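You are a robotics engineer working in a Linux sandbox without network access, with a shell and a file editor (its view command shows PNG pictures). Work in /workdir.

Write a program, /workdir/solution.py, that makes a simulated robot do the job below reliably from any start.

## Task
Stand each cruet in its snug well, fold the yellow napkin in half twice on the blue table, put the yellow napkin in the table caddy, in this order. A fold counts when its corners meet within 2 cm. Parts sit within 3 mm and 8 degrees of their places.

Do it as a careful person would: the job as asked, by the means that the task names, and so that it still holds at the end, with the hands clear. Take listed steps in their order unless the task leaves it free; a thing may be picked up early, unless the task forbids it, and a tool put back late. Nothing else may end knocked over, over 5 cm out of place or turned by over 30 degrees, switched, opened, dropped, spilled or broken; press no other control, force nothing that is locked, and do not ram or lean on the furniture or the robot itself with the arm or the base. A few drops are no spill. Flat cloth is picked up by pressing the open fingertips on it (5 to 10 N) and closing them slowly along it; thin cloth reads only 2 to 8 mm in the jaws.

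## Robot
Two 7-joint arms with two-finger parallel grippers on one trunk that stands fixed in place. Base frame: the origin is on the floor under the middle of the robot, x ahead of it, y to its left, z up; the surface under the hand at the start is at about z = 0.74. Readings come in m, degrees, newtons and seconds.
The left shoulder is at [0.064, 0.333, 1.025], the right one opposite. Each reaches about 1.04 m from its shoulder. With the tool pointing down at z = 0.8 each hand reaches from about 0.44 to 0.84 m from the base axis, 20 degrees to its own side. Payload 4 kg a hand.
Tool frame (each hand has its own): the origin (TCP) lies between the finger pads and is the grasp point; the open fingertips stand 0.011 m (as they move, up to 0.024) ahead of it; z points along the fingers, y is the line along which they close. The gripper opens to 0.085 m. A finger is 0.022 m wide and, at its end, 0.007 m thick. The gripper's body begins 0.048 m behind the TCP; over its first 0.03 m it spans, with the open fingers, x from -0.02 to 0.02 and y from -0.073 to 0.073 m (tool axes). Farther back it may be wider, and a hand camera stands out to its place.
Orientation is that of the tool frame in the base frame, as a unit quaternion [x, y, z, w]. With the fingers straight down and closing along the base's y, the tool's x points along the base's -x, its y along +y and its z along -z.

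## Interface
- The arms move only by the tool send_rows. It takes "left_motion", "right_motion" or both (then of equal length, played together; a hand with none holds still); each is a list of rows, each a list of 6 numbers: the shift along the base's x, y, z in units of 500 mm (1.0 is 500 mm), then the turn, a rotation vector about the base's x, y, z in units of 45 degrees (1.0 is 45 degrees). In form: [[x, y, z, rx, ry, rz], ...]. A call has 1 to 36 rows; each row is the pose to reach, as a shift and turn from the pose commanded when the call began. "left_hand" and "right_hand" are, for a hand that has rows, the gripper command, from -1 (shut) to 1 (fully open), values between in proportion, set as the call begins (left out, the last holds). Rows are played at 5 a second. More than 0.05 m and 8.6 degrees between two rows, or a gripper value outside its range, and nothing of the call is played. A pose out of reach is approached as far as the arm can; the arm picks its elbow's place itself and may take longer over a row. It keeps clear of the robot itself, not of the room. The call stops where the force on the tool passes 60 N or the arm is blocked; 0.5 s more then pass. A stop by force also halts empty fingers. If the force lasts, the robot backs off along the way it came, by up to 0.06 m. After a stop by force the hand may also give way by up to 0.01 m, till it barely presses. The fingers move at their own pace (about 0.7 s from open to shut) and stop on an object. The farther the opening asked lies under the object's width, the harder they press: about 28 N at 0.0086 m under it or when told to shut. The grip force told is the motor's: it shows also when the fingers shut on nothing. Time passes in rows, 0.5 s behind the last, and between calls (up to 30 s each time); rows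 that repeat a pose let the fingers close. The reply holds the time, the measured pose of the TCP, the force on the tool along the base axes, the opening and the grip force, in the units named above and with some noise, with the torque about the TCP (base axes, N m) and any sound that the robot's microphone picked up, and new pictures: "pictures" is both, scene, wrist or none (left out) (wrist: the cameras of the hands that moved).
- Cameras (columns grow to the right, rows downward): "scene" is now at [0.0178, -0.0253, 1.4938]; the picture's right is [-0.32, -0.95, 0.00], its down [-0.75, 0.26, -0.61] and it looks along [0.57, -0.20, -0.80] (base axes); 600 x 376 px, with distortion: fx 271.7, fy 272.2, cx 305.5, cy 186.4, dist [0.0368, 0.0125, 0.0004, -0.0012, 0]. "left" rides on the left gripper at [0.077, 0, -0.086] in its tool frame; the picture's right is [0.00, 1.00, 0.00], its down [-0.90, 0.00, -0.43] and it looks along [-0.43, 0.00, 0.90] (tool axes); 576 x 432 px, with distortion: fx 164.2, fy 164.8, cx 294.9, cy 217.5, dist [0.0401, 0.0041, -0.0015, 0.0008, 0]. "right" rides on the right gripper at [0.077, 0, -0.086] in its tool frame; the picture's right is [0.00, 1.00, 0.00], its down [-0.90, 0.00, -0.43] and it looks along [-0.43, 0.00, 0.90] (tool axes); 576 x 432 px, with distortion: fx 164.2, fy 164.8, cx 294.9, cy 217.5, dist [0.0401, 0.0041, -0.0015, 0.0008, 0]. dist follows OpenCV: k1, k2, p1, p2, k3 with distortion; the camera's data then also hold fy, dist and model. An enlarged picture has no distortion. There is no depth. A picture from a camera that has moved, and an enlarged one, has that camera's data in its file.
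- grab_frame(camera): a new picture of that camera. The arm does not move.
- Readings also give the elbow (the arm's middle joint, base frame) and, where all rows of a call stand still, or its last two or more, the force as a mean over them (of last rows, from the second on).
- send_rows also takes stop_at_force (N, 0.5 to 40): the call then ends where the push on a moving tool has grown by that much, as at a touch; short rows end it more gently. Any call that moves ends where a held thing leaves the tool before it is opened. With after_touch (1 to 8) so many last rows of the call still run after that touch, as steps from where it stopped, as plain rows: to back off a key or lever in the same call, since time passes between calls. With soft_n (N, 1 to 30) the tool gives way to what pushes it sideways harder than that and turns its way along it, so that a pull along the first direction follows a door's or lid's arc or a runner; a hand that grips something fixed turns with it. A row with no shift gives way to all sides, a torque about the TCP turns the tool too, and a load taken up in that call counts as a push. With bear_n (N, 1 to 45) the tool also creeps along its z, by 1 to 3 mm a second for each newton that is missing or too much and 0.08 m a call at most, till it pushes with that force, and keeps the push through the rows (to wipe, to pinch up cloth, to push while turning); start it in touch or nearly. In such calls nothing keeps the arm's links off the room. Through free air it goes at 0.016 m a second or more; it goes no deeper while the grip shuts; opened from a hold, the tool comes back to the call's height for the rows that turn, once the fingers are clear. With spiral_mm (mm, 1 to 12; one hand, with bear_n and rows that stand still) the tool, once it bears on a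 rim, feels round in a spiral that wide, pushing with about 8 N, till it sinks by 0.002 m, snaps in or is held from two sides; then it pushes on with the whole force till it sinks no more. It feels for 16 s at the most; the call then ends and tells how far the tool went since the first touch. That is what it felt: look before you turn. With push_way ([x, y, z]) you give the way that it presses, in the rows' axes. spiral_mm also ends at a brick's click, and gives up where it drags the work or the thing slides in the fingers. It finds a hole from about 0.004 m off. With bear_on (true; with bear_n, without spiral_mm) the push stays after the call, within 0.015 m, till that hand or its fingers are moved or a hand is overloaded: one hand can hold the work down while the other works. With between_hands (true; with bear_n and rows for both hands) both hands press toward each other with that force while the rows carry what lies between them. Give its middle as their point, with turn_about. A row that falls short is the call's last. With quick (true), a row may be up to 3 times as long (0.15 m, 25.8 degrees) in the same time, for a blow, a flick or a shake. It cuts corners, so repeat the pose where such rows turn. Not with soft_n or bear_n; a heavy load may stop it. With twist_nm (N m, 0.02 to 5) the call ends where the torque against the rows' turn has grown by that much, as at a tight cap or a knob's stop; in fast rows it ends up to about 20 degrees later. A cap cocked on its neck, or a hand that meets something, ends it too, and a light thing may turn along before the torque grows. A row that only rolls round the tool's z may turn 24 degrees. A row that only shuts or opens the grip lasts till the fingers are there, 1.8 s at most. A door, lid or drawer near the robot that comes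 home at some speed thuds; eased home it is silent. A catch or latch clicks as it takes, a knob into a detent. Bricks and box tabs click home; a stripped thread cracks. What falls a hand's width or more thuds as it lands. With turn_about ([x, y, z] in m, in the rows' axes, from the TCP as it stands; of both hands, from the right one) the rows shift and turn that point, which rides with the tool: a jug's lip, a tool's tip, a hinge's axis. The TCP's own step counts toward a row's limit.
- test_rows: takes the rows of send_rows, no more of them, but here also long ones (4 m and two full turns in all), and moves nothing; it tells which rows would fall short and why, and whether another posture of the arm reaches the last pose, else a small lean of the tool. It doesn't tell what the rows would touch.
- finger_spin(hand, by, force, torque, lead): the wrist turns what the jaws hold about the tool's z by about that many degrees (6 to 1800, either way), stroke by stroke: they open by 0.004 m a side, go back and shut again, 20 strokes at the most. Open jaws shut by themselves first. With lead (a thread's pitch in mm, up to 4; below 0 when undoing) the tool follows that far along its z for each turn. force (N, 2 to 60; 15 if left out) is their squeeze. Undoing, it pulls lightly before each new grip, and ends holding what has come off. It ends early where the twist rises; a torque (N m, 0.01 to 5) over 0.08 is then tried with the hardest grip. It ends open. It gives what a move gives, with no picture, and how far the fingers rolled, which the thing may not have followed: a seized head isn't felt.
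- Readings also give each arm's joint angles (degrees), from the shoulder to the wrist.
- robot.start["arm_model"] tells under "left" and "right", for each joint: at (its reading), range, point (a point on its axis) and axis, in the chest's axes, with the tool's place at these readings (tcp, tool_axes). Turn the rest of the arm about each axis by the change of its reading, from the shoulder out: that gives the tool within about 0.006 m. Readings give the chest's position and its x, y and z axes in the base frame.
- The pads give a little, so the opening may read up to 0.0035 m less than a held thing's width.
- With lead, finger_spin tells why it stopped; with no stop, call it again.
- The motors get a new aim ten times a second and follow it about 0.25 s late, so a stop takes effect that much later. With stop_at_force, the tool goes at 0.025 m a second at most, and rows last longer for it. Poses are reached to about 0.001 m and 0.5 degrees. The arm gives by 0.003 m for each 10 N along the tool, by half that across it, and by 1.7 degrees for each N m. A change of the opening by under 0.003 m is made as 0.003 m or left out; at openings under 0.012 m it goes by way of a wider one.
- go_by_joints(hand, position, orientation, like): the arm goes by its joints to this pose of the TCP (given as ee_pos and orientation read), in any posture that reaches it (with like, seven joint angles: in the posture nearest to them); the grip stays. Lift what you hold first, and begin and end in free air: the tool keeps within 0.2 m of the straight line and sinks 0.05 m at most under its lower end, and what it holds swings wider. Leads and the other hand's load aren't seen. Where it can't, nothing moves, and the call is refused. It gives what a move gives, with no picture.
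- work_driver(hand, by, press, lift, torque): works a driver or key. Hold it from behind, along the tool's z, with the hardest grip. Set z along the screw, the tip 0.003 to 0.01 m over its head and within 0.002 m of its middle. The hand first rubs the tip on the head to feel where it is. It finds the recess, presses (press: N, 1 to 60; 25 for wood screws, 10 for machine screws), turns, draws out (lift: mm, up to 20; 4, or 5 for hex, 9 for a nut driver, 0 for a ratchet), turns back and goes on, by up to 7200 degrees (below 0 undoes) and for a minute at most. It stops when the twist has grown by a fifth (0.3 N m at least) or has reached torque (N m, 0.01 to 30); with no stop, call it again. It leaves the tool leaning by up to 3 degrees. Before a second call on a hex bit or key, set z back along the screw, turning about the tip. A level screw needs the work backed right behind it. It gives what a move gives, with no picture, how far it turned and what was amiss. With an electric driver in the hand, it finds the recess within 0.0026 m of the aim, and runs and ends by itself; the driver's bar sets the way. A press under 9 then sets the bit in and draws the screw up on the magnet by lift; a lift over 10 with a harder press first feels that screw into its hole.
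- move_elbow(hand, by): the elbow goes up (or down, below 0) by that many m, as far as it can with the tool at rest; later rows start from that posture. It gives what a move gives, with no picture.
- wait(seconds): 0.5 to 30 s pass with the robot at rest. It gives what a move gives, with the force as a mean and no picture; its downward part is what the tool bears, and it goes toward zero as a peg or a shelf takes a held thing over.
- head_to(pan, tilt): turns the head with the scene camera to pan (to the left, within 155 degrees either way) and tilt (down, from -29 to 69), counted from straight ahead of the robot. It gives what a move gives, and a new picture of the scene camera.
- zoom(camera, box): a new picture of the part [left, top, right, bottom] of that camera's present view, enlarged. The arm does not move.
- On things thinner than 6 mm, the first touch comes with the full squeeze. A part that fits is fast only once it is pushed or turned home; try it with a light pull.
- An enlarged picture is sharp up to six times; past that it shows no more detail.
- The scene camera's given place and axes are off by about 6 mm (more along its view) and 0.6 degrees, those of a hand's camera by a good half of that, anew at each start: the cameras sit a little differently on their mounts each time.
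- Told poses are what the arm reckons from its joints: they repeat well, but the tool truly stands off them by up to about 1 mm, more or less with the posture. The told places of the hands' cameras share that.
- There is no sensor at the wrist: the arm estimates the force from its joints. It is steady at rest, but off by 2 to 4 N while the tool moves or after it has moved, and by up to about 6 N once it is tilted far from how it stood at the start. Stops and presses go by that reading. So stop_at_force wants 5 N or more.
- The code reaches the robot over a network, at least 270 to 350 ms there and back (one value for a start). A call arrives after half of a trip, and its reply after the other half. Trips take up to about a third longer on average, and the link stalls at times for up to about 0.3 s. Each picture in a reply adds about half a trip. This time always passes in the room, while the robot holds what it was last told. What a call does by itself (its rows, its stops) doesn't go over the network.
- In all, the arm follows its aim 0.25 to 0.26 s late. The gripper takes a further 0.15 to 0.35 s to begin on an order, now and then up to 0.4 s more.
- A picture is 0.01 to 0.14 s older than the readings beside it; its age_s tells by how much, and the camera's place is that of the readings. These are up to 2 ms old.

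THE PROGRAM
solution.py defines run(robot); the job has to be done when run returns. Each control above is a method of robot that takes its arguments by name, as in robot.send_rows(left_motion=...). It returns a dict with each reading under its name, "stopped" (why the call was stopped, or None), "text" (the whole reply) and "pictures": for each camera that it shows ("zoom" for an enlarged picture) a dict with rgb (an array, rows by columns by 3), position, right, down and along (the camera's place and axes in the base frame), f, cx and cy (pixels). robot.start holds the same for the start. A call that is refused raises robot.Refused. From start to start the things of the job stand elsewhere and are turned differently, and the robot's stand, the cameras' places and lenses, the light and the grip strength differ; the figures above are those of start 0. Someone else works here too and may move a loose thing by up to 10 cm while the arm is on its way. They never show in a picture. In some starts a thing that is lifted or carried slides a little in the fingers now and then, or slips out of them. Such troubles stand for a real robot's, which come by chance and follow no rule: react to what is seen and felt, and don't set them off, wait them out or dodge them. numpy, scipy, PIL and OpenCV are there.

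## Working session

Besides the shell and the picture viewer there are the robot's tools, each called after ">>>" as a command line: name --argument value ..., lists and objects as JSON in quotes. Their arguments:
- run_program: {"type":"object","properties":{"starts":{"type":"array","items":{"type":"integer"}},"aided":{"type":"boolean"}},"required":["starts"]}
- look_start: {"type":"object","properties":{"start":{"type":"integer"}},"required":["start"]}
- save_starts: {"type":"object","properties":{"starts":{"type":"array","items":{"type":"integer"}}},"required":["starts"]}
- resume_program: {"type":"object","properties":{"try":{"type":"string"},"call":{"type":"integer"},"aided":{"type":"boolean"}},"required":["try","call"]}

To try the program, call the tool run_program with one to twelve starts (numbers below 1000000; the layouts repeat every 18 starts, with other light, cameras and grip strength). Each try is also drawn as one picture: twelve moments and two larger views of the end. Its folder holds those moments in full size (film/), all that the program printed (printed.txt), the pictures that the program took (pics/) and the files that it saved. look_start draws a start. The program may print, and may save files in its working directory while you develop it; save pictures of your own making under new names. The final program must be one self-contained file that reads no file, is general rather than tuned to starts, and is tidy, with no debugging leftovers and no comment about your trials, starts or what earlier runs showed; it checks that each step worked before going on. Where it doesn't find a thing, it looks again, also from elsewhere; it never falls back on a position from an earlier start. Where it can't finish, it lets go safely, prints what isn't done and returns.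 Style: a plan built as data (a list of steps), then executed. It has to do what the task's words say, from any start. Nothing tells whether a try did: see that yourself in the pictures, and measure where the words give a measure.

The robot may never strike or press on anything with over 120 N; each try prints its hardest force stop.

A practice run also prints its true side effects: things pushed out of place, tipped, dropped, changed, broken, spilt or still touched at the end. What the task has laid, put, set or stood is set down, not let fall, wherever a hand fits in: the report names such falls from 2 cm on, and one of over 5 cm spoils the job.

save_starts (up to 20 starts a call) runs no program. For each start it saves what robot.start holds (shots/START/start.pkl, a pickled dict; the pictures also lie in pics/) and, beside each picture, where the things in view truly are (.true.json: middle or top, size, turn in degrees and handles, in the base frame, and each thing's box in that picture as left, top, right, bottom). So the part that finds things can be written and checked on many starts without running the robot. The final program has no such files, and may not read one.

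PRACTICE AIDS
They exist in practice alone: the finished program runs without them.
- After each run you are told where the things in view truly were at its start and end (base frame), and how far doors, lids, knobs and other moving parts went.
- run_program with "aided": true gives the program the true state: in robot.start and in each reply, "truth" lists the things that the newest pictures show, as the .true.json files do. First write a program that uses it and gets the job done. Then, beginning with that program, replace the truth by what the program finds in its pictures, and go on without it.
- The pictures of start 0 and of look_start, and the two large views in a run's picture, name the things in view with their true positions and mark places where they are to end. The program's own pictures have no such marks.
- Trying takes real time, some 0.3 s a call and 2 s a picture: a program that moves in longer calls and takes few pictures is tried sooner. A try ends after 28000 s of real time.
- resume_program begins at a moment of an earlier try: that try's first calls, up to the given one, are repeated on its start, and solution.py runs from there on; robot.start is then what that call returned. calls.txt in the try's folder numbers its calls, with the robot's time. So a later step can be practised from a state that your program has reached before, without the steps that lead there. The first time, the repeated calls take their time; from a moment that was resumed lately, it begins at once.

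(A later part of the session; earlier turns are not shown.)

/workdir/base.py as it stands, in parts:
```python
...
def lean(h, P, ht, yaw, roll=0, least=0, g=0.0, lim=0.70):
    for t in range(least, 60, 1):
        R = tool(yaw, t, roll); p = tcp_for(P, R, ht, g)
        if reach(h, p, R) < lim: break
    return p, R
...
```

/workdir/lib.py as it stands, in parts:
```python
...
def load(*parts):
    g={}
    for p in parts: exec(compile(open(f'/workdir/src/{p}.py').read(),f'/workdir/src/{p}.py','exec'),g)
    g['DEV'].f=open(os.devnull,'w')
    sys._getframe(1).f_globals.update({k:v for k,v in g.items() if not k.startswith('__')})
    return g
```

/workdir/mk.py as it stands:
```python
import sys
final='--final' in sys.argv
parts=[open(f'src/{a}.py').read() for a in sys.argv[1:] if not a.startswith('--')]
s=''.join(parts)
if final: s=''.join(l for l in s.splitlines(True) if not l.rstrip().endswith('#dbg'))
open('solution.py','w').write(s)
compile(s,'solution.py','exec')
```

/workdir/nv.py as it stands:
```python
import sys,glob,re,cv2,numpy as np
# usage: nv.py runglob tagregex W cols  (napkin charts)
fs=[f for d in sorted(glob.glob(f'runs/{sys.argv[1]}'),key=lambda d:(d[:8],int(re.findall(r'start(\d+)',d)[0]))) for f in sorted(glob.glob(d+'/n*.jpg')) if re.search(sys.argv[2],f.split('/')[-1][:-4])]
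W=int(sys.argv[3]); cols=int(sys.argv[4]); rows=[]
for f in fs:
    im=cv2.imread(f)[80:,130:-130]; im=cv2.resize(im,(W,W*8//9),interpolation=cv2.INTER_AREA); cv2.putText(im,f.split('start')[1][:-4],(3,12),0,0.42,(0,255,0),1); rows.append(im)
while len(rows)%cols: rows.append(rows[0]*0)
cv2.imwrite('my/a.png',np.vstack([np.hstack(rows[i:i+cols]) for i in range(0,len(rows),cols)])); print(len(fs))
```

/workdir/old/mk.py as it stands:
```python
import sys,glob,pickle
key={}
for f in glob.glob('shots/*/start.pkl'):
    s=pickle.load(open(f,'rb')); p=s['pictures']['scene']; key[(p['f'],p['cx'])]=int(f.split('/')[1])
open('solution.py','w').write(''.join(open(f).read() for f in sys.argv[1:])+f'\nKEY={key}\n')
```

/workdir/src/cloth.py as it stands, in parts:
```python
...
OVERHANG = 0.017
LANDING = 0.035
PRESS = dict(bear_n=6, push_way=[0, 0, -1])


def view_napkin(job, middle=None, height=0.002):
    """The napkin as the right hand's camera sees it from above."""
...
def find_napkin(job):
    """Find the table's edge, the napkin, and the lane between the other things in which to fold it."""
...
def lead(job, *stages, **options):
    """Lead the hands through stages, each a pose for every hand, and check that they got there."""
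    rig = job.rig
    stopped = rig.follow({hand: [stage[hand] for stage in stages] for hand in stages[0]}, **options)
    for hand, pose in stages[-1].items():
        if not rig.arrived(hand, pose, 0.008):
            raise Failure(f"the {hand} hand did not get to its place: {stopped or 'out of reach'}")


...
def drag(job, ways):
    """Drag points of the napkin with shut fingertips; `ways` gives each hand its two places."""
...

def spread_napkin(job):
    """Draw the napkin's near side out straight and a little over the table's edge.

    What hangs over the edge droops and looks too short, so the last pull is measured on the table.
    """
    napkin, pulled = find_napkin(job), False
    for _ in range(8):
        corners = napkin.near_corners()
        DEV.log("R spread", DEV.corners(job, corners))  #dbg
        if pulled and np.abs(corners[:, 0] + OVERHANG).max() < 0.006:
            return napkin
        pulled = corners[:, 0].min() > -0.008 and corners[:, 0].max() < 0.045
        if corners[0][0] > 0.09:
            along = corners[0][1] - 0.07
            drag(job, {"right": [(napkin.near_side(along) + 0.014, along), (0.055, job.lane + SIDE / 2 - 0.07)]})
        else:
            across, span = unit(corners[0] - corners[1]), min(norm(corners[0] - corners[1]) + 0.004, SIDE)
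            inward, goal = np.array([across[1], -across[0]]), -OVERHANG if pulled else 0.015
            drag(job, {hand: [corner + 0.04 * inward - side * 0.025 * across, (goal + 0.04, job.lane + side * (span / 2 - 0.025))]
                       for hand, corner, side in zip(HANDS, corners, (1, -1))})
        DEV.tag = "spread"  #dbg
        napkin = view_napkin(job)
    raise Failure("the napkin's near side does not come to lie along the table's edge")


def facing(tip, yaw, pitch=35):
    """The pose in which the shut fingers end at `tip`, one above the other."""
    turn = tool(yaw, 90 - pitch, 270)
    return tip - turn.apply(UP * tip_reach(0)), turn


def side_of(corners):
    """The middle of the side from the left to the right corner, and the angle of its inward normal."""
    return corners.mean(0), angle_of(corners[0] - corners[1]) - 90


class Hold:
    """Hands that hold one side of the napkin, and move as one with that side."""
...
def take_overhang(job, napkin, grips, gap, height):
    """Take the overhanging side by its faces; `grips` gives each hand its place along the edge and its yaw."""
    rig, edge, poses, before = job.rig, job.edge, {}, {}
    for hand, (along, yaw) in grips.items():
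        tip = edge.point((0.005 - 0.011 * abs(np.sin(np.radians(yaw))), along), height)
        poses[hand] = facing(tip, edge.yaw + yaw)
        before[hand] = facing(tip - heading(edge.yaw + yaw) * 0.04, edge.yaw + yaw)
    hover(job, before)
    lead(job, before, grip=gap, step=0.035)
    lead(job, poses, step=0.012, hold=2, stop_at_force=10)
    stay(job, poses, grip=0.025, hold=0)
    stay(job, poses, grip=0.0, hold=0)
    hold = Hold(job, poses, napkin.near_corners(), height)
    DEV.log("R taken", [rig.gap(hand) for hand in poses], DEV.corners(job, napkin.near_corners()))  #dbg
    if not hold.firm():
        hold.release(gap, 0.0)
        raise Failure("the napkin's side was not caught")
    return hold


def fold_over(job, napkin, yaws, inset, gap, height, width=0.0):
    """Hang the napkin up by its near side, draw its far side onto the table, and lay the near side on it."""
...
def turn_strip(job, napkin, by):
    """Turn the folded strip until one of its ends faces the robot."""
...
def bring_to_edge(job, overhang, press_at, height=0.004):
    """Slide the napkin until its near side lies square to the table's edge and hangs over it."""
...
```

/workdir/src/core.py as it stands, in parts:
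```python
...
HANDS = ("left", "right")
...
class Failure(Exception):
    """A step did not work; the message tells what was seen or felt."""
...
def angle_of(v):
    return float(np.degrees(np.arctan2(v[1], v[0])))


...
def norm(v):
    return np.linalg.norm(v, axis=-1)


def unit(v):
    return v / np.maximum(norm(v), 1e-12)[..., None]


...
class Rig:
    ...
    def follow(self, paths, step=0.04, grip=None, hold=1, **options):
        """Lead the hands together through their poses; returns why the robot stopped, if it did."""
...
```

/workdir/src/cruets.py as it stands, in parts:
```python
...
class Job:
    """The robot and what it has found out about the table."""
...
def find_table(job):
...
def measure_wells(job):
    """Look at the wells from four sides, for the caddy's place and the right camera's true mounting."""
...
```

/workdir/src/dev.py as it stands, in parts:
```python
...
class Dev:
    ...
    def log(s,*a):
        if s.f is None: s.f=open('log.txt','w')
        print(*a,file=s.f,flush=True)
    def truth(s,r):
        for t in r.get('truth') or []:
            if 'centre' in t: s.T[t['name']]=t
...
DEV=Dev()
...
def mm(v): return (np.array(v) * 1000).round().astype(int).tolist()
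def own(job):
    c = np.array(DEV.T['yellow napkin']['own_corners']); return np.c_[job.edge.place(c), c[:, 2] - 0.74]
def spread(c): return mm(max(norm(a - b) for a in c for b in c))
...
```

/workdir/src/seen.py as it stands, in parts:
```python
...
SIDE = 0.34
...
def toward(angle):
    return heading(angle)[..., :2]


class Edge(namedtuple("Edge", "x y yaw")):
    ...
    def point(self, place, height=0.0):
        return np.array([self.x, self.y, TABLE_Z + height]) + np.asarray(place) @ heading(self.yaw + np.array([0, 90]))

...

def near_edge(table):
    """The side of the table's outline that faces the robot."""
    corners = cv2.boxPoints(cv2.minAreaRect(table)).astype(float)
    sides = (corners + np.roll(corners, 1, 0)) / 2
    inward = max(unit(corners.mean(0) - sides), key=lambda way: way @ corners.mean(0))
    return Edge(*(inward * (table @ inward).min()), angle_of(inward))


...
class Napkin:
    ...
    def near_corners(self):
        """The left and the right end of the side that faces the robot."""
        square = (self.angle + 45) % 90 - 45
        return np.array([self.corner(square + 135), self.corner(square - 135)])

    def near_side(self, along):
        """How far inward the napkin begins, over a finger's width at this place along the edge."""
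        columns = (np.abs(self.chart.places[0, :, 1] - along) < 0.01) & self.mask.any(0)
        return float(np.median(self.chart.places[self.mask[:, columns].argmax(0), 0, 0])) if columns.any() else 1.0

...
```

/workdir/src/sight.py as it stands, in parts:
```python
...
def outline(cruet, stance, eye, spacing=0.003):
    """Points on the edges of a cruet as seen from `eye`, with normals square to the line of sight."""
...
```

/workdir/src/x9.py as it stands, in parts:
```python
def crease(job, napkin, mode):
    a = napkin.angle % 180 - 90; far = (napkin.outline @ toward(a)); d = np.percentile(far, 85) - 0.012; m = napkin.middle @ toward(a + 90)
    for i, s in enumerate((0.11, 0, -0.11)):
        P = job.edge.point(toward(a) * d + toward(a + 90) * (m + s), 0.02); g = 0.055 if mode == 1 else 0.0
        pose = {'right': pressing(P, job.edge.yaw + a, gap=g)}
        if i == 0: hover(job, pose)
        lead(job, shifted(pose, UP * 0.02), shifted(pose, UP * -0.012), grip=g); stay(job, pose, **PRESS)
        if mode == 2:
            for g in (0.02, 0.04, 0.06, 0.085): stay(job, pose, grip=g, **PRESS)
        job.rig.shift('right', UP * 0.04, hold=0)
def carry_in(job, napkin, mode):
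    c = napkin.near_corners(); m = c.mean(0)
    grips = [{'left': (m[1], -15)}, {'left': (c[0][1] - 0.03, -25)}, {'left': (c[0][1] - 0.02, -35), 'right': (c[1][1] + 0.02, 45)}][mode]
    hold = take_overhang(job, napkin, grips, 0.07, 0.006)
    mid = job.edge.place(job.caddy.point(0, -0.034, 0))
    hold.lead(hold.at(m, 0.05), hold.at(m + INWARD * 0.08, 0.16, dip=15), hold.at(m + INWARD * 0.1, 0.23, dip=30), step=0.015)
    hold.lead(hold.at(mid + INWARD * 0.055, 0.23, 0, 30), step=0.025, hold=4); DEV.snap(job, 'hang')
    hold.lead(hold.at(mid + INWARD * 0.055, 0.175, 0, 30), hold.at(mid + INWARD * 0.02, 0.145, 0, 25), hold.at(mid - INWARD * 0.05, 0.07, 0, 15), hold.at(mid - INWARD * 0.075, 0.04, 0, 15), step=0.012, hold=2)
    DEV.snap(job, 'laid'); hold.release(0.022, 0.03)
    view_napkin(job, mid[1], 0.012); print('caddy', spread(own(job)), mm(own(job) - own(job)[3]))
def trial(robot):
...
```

```bash
cd /workdir; cat src/x5.py src/x7.py src/x8.py | head -90; grep -h "^R" runs/027_start0/log.txt | head -60
```

```text
EDGE = 0.448
class Hold2:
    """Hands on one line; each has its own twist and lean."""
    def __init__(s, job, P, line, twist, lean, g, h=0.004, N=7):
        s.job, s.lean, s.line, s.twist = job, lean, line, twist; s.M = at_height(np.mean(list(P.values()), 0), 0)
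        s.off = {k: (p - s.M)[:2] @ heading(line)[:2] for k, p in P.items()}
        pinch(job, {k: tips(P[k], h, line + twist[k], lean[k], gap=g) for k in P}, g, N)
    def go(s, pts, z0=TABLE_Z, **kw):
        w = [{k: tips(at_height(m, 0) + heading(u) * o, ht, u + s.twist[k] * tw, s.lean[k], sway, z0=z0) for k, o in s.off.items()} for m, ht, u, sway, tw in pts]
        s.job.rig.follow({k: [q[k] for q in w] for k in s.off}, **kw); check(s.job, w[-1], 'hold')
    def release(s, d, g=0.02):
        rig = s.job.rig; still(s.job, s.off, grip=g, hold=2)
        rig.follow({h: [(rig.pose(h)[0] + d * 0.02 + UP * 0.03, rig.pose(h)[1])] for h in s.off}, step=0.012, hold=0); leave(s.job, s.off)
def comb(H, y, sway, tag, hc=0.04, end=0.012):
    F = np.array([EDGE - 0.035, y, 0]); E = np.array([EDGE + 0.19, y, 0])
    H.go([(H.M, 0.09, H.line, 0, 1), (H.M, 0.18, H.line, 0, 1)], step=0.015, hold=0)
    H.go([(H.M + (F - H.M) * s, 0.18, H.line + (-90 - H.line) * s, 0, 1 - s) for s in (0.25, 0.5, 0.75, 1)], step=0.02, hold=3)
    c = snap(H.job, tag + 'hang'); print(tag, 'hang', [H.job.rig.gap(h) for h in H.off], mm(c[0] - c[1]), mm(c[3] - c[2]), mm(c[1] - c[2]))
    H.go([(F, hc, -90, sway, 0), (E - X * 0.06, hc, -90, sway, 0), (E, end, -90, sway, 0)], step=0.015, hold=2)
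    c = snap(H.job, tag + 'laid'); print(tag, 'laid', mm(c[0] - c[1]), mm(c[3] - c[2]), mm(c[1] - c[2]))
    return E
def trial(robot):
    job = Job(robot); rig = job.rig; DEV.truth(robot.start); k = start_no() // 18
    far, sway, g2, dep = [(0.40, 0, 0.06, 0), (0.40, -8, 0.06, 0), (0.39, 0, 0.075, 0), (0.41, -8, 0.075, 0), (0.40, 0, 0.07, 0.055), (0.40, 0, 0.07, 0.083)][k]
    park(job, 'left'); rig.turn_head(np.array([0.6, -0.3, 0.74]))
    c = flatten(job, far)
    e = unit(at_height(c[1] - c[2], 0)); y = -0.315
    ML = c[1] + unit(c[0] - c[1]) * 0.167; MR = c[2] + unit(c[3] - Y * 0.02 - c[2]) * 0.167
    P = {'left': ML - e * 0.025, 'right': MR + e * 0.025}; line = angle_of(MR - ML)
    lean = max(least_lean(job, 'left', P['left'], 0.06, line), least_lean(job, 'left', np.array([EDGE + 0.19, y + 0.142, 0]), 0.04, -90, sway, lim=0.70))
    H = Hold2(job, P, line, {'left': 0, 'right': 0}, {'left': lean, 'right': 5}, 0.04)
    E = comb(H, y, sway, 'f1'); H.release(X)
    c = top(job, 'f1'); print('fold1', lean, mm(c[0] - c[1]), mm(c[3] - c[2]), 'len', mm(norm(c[1] - c[2])), mm(norm(c[0] - c[3])))
    A, B = (c[0] + c[1]) / 2, (c[2] + c[3]) / 2; M = (A + B) / 2; line = angle_of(A - B) - 90; n = heading(line)
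    if dep: H = Hold2(job, {'right': M + n * dep}, line, {'right': 0}, {'right': 0}, g2, 0.006)
    else: H = Hold2(job, {'left': M + n * 0.028, 'right': M + n * 0.138}, line, {'left': -15, 'right': 0}, {'left': 30, 'right': -3}, g2, 0.006)
    E = comb(H, -0.26, sway if not dep else -15, 'f2', end=0.016); H.release(X, 0.025)
    c = top(job, 'f2', E - X * 0.08, 0.25); print('fold2', spread(c), mm(c - c.mean(0)))
def trial(robot):
    job = Job(robot); rig = job.rig; DEV.truth(robot.start); k = start_no() // 18
    park(job, 'left'); rig.turn_head(np.array([0.6, -0.3, 0.74]))
    c = fold_one(job, overhang(job, flatten(job, 0.40)))
    c = fold_two(job, c, k % 2)
    transfer(job, c, k // 2 % 2)
def trial(robot):
    job = Job(robot); rig = job.rig; DEV.truth(robot.start); k = start_no() // 18
    park(job, 'left'); rig.turn_head(np.array([0.6, -0.3, 0.74]))
    c = overhang(job, flatten(job, 0.40)); yaw = {'left': -20, 'right': 32}
    c = cfb(job, {'left': tip_at(c[1][1] - 0.02, yaw['left']), 'right': tip_at(c[2][1] + 0.02, yaw['right'])}, yaw, -0.32, EDGE + 0.03, 'f1', back=0.007)
    print('fold1', mm(c[1] - c[0]), mm(c[2] - c[3]))
    by = (90, -90)[k % 2]; turn_one(job, c, by, 6, -0.34)
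    c = top(job, 'turned', np.array([0.6, -0.33, 0.74])); print('turned', mm(c[1] - c[0]), mm(c[2] - c[3]), mm(c[[0, 3]]))
    def sides(c): y = c[:, 1][c[:, 0] < c[:, 0].min() + 0.05].mean(); return (y + 0.155, y) if by > 0 else (y, y - 0.155)
    def grips(c, both):
        L, R = sides(c)
        if not both: return {'left': tip_at((L + R) / 2, -15, 0.008)}, {'left': -15}
        yaw = {'left': -35, 'right': 45}
        return {'left': tip_at(L - 0.017, yaw['left'], 0.008), 'right': tip_at(R + 0.017, yaw['right'], 0.008)}, yaw
    P, yaw = grips(c, k < 4)
    c = cfb(job, P, yaw, -0.34, EDGE + 0.03, 'f2', g=0.07); print('fold2', spread(c), mm(c - c[3]))
    L, R = sides(c); x = c[:, 0].mean(); M = np.array([x + 0.06, (L + R) / 2, 0])
    slide(job, M, 0, [(M + X * (EDGE - OVER - x), 0)], h=0.012)
    c = top(job, 'f2over', M, 0.28); print('over', spread(c), mm(c[3]))
    P, yaw = grips(c, k not in (2, 3, 5)); carry_in(job, P, yaw, np.mean(sides(c)))
R lane Edge(x=np.float64(0.44288950582036457), y=np.float64(0.0), yaw=np.float64(-0.4234878047269141)) -0.5253693266230994 -0.12336932662309907 -0.32436932662309925
R spread [[209, -187], [71, -481]] true [[349, -187, 1], [207, -188, 1], [73, -479, 1], [244, -474, 1]]
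R spread [[81, -151], [-17, -461]] true [[332, -172, 1], [78, -151, 1], [-18, -460, -4], [244, -474, 1]]
R spread [[16, -156], [2, -486]] true [[350, -160, 1], [15, -159, 1], [4, -488, 1], [252, -459, 1]]
R spread [[-13, -159], [-15, -490]] true [[321, -138, 1], [-14, -164, 0], [-16, -491, -3], [244, -450, 1]]
R skew [[-2, 5], [1, 8]]
R taken [0.0016, 0.0016] [[-13, -159], [-15, -490]] true [[321, -138, 1], [-6, -167, 16], [-7, -488, 17], [244, -449, 1]]
R hold [0.0016, 0.0016]
R hang [[-4, -137, 41], [-49, -163, 374], [-48, -490, 376], [-43, -453, 53]]
R hold [0.0016, 0.0016]
R lower [[22, -145], [43, -482]] true [[16, -149, 1], [242, -163, 148], [242, -492, 152], [38, -473, 14]]
R hold [0.0016, 0.0016]
R laid [[-1, -148, 1], [29, -152, 23], [51, -480, 25], [54, -472, 8]]
R edge [[13, -264], [10, -389]] [[12, -244], [6, -409]] true [[347, -223, 1], [342, -248, 2], [11, -245, 1], [21, -256, 1]]
R edge [[-17, -259], [-20, -383]] [[-18, -239], [-25, -403]] true [[319, -215, 1], [315, -240, 2], [-18, -240, 1], [-10, -251, 0]]
R skew [[-2, 6], [-22, 13]]
R taken [0.002, 0.002] [[-18, -239], [-25, -403]] true [[319, -215, 1], [315, -240, 2], [-9, -245, 21], [-3, -254, 13]]
R hold [0.002, 0.002]
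R hang [[-46, -240, 33], [-24, -254, 43], [-44, -247, 377], [-42, -256, 367]]
R hold [0.002, 0.002]
R lower [[41, -235], [49, -412]] true [[47, -239, 1], [61, -248, 1], [246, -247, 153], [253, -257, 145]]
R hold [0.002, 0.002]
R laid [[41, -241, 1], [54, -250, 1], [50, -246, 27], [57, -255, 19]]
R edge [[44, -260], [49, -391]] [[42, -240], [48, -411]] true [[41, -241, 1], [54, -250, 1], [48, -242, 4], [53, -251, 3]]
R edge [[-16, -261], [-12, -391]] [[-20, -241], [-13, -411]] true [[-22, -243, 1], [-9, -251, 1], [-14, -243, 4], [-9, -252, 3]]
R taken [0.0032] [[-20, -241], [-13, -411]] true [[-24, -249, 10], [-11, -256, 3], [-11, -245, 18], [-7, -255, 15]]
R hold [0.0028]
R hold [0.0028]
R hang [[162, 82, 222], [165, 57, 202], [198, 109, 235], [203, 101, 231]]
R hold [0.0028]
R laid [[51, 104, 37], [64, 98, 26], [69, 111, 42], [73, 102, 41]]
```

```bash
cd /workdir; grep -n "def flatten" -A32 src/cl*.py src/x*.py | tail -75 | cut -c1-260; python nv.py '027_start*' 'spread|find' 300 6
```

```text
src/cl.py:76:def flatten(job, far=0.42):
src/cl.py-77-    c = snap(job, 'start')
src/cl.py-78-    drag(job, {'right': (c[1] - X * 0.016 - Y * 0.025, np.array([0.46, -0.19, 0]), 0)}); c = snap(job, 'd1')
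src/cl.py-79-    P = c[3] + Y * 0.025; H = c[1] + X * 0.02 - Y * 0.02
src/cl.py-80-    drag(job, {'left': (H, H, -50), 'right': (P, H + heading(-43) * far, 0)}, N=7); return top(job, 'flat')
src/cl.py-81-def fold1(job, c, g=0.04, sway=15):
src/cl.py-82-    e = unit(at_height(c[1] - c[2], 0))
src/cl.py-83-    ML = c[1] + unit(c[0] - c[1]) * 0.167; MR = c[2] + unit(c[3] - Y * 0.02 - c[2]) * 0.167
src/cl.py-84-    P = {'left': ML - e * 0.025, 'right': MR + e * 0.025}; ridge = angle_of(MR - ML)
src/cl.py-85-    H = Hold(job, P, ridge, {'left': least_lean(job, 'left', P['left'], 0.06, ridge), 'right': 5}, g)
src/cl.py-86-    E = np.array([0.48, -0.32, 0]); d = -X
src/cl.py-87-    H.go([(H.M, 0.09, ridge, 8), (H.M, 0.175, ridge, 20), (E - d * 0.21, 0.175, -90, 30)], step=0.015, hold=4)
src/cl.py-88-    H.go([(E - d * 0.17, 0.135, -90, 30), (E - d * 0.025, 0.025, -90, sway), (E, 0.012, -90, sway)], step=0.012, hold=2)
src/cl.py-89-    H.release(d); c = top(job, 'f1'); print('fold1', mm(c[0] - c[1]), mm(c[3] - c[2]), 'len', mm(norm(c[1] - c[2])), mm(norm(c[0] - c[3]))); return c
18
```

View /workdir/my/a.png

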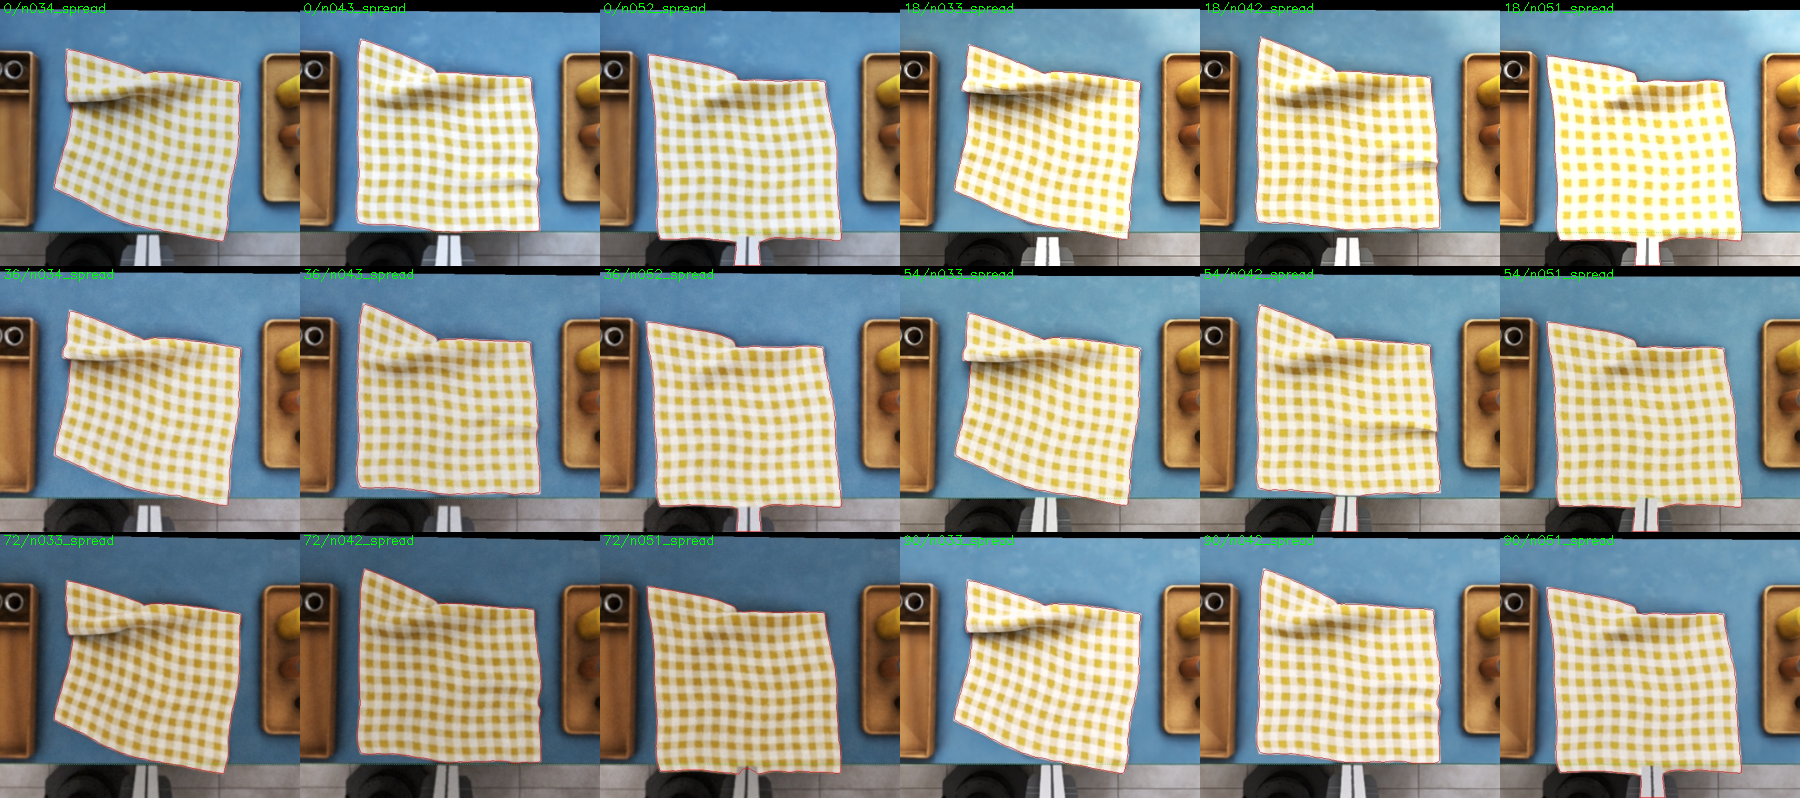

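```bash
cd /workdir; python - <<'E'
import re
s=open('src/seen.py').read()
s=s.replace('''def near_edge(table):''','''def side_of(corners):
    """The middle of the side from the left to the right corner, and the angle of its inward normal."""
    return corners.mean(0), angle_of(corners[0] - corners[1]) - 90


def near_edge(table):''')
s=s.replace('''    def near_side(self, along):''','''    def lean(self):
        """By how many degrees the left and right sides lean to the left of square with the near side."""
        middle, angle = side_of(self.near_corners())
        depth, aside = toward(angle + np.array([0, 90])) @ (self.outline - middle).T
        sides = [(depth > 0.02) & (depth < 0.22) & (side * aside > 0.1) for side in (1, -1)]
        slopes = [np.polyfit(depth[side], aside[side], 1)[0] for side in sides if side.sum() > 20]
        return float(np.degrees(np.arctan(np.mean(slopes)))) if slopes else 0.0

    def near_side(self, along):''')
open('src/seen.py','w').write(s)
s=open('src/cloth.py').read()
s=s.replace('''def side_of(corners):
    """The middle of the side from the left to the right corner, and the angle of its inward normal."""
    return corners.mean(0), angle_of(corners[0] - corners[1]) - 90


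''','')
a=s.index('def spread_napkin'); b=s.index('def facing')
s=s[:a]+'''def stretch_diagonal(job, napkin, side):
    """Hold the near corner on one side (1 left, -1 right) and draw the opposite one away, against a shear."""
    corners = napkin.near_corners()
    angle = side_of(corners)[1]
    inward, outward = toward(angle), side * toward(angle + 90)
    held = corners[(1 - side) // 2] + 0.025 * (inward - outward)
    far = napkin.outline[(napkin.outline @ (inward - outward)).argmax()] - 0.02 * inward + 0.035 * outward
    length = max(0.393, norm(far - held) + 0.008 + 0.0041 * side * (napkin.lean() - BEST_LEAN))
    holder, drawer = HANDS[::side]
    DEV.log("R stretch", DEV.mm(held), DEV.mm(far), DEV.mm([norm(far - held), length]))  #dbg
    drag(job, {holder: [held, held], drawer: [far, held + length * toward(angle - side * 44)]})


def spread_napkin(job):
    """Draw the napkin out square, with its near side straight and a little over the table's edge.

    What hangs over the edge droops and looks too short, so the last pull is measured on the table.
    """
    napkin, pulled, stretches = find_napkin(job), False, 0
    for _ in range(12):
        corners, shear = napkin.near_corners(), napkin.lean() - BEST_LEAN
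        DEV.log("R spread", round(napkin.lean(), 1), DEV.corners(job, corners))  #dbg
        staged = corners[:, 0].max() < 0.045 and np.ptp(corners[:, 0]) < 0.03 and abs(corners[:, 1].mean() - job.lane) < 0.025
        if staged and (not stretches or abs(shear) > 2 and stretches < 3):
            stretch_diagonal(job, napkin, -1 if stretches and shear < 0 else 1)
            pulled, stretches = False, stretches + 1
        elif pulled and np.abs(corners[:, 0] + OVERHANG).max() < 0.006:
            return napkin
        elif corners[0][0] > 0.09:
            along = corners[0][1] - 0.07
            drag(job, {"right": [(napkin.near_side(along) + 0.014, along), (0.055, job.lane + SIDE / 2 - 0.07)]})
        else:
            pulled = staged and corners[:, 0].min() > -0.008
            across, span = unit(corners[0] - corners[1]), min(norm(corners[0] - corners[1]) + 0.004, SIDE)
            inward, goal = np.array([across[1], -across[0]]), -OVERHANG if pulled else 0.015
            drag(job, {hand: [corner + 0.04 * inward - side * 0.025 * across, (goal + 0.04, job.lane + side * (span / 2 - 0.025))]
                       for hand, corner, side in zip(HANDS, corners, (1, -1))})
        DEV.tag = "spread"  #dbg
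        napkin = view_napkin(job)
    raise Failure("the napkin's near side does not come to lie along the table's edge")


'''+s[b:]
s=s.replace("LANDING = 0.035\n","LANDING = 0.035\nBEST_LEAN = -1.0\n")
s=s.replace("tip = edge.point((0.005 - 0.011","tip = edge.point((0.002 - 0.011")
s=s.replace('''    stopped = rig.follow({hand: [stage[hand] for stage in stages] for hand in stages[0]}, **options)
    for hand, pose in stages[-1].items():''','''    stopped = rig.follow({hand: [stage[hand] for stage in stages] for hand in stages[0]}, **options)
    if not stopped and 0.003 < max(norm(rig.pose(hand)[0] - p) for hand, (p, _) in stages[-1].items()) < 0.015:
        stopped = rig.follow({hand: [pose] for hand, pose in stages[-1].items()}, **options)
    for hand, pose in stages[-1].items():''')
open('src/cloth.py','w').write(s)
s=open('src/x9.py').read()
a=s.index('def crease'); b=s.index('def carry_in'); s=s[:a]+s[b:]
a=s.index('def trial'); 
s=s[:a]+'''def trial(robot):
    job = Job(robot); DEV.truth(robot.start)
    find_table(job); measure_wells(job)
    n = spread_napkin(job); DEV.tag = 'f1'; print('lean', round(n.lean(), 1), 'lane', mm(job.lane))
    fold_over(job, n, (-20, 32), 0.023, 0.05, 0.009, SIDE - 0.002); DEV.tag = 'f1done'
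    n = view_napkin(job); c = own(job); print('fold1', mm(c[1] - c[0]), mm(c[2] - c[3]), mm([n.length, n.width]))
    turn_strip(job, n, -90); DEV.tag = 'turned'
    n = bring_to_edge(job, 0.02, 0.12); c = own(job); print('turned', mm(c[1] - c[0]), mm(c[2] - c[3])); DEV.tag = 'f2'
    fold_over(job, n, (-35, 45), 0.022, 0.07, 0.010); DEV.tag = 'f2done'
    n = view_napkin(job); print('fold2', spread(own(job)), mm(own(job) - own(job)[3]), mm([n.length, n.width])); DEV.tag = 'f2over'
def run(robot):
    try: trial(robot)
    except Failure as e: print('FAILED', e)
'''
open('src/x10.py','w').write(s)
E
python mk.py core dev sight seen cruets cloth x10; python - <<'E'
import json,glob,numpy as np
for s in range(18):
    f=glob.glob(f'/workdir/shots/{s}/**/*scene*.true.json',recursive=True)
    if not f: print(s,'none'); continue
    T=json.load(open(f[0])); T=T if isinstance(T,list) else T.get('things',T)
    d={t['name']:t for t in T}
    if s==0: print([ (k,list(v)) for k,v in d.items()][:20])
    c=d.get('table caddy'); 
    print(s, c and np.round(c.get('centre'),3), c and c.get('yaw_deg',c.get('turn')), [ (k,np.round(v['centre'][:2],3)) for k,v in d.items() if 'tray' in k and 'centre' in v])
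E
```

```text
[('table caddy', ['name', 'top', 'size', 'yaw']), ('oil cruet', ['name', 'centre', 'size', 'yaw', 'tilt', 'foot_top_z', 'box']), ('vinegar cruet', ['name', 'centre', 'size', 'yaw', 'tilt', 'foot_top_z', 'box']), ('mustard cruet', ['name', 'centre', 'size', 'yaw', 'tilt', 'foot_top_z', 'box']), ('salt cruet', ['name', 'centre', 'size', 'yaw', 'tilt', 'foot_top_z', 'box']), ('pepper cruet', ['name', 'centre', 'size', 'yaw', 'tilt', 'foot_top_z', 'box']), ('herb cruet', ['name', 'centre', 'size', 'yaw', 'tilt', 'foot_top_z', 'box']), ('yellow napkin', ['name', 'centre', 'corners', 'top_z', 'own_corners', 'lies_open', 'box']), ('blue table', ['name', 'top', 'size', 'yaw']), ('cork tray', ['name', 'centre', 'size', 'yaw', 'tilt', 'foot_top_z', 'box'])]Traceback (most recent call last):
  File "<stdin>", line 9, in <module>
    return _wrapfunc(a, 'round', decimals=decimals, out=out)
    return _wrapit(obj, method, *args, **kwds)
    result = getattr(arr, method)(*args, **kwds)
TypeError: unsupported operand type(s) for *: 'NoneType' and 'float'
```

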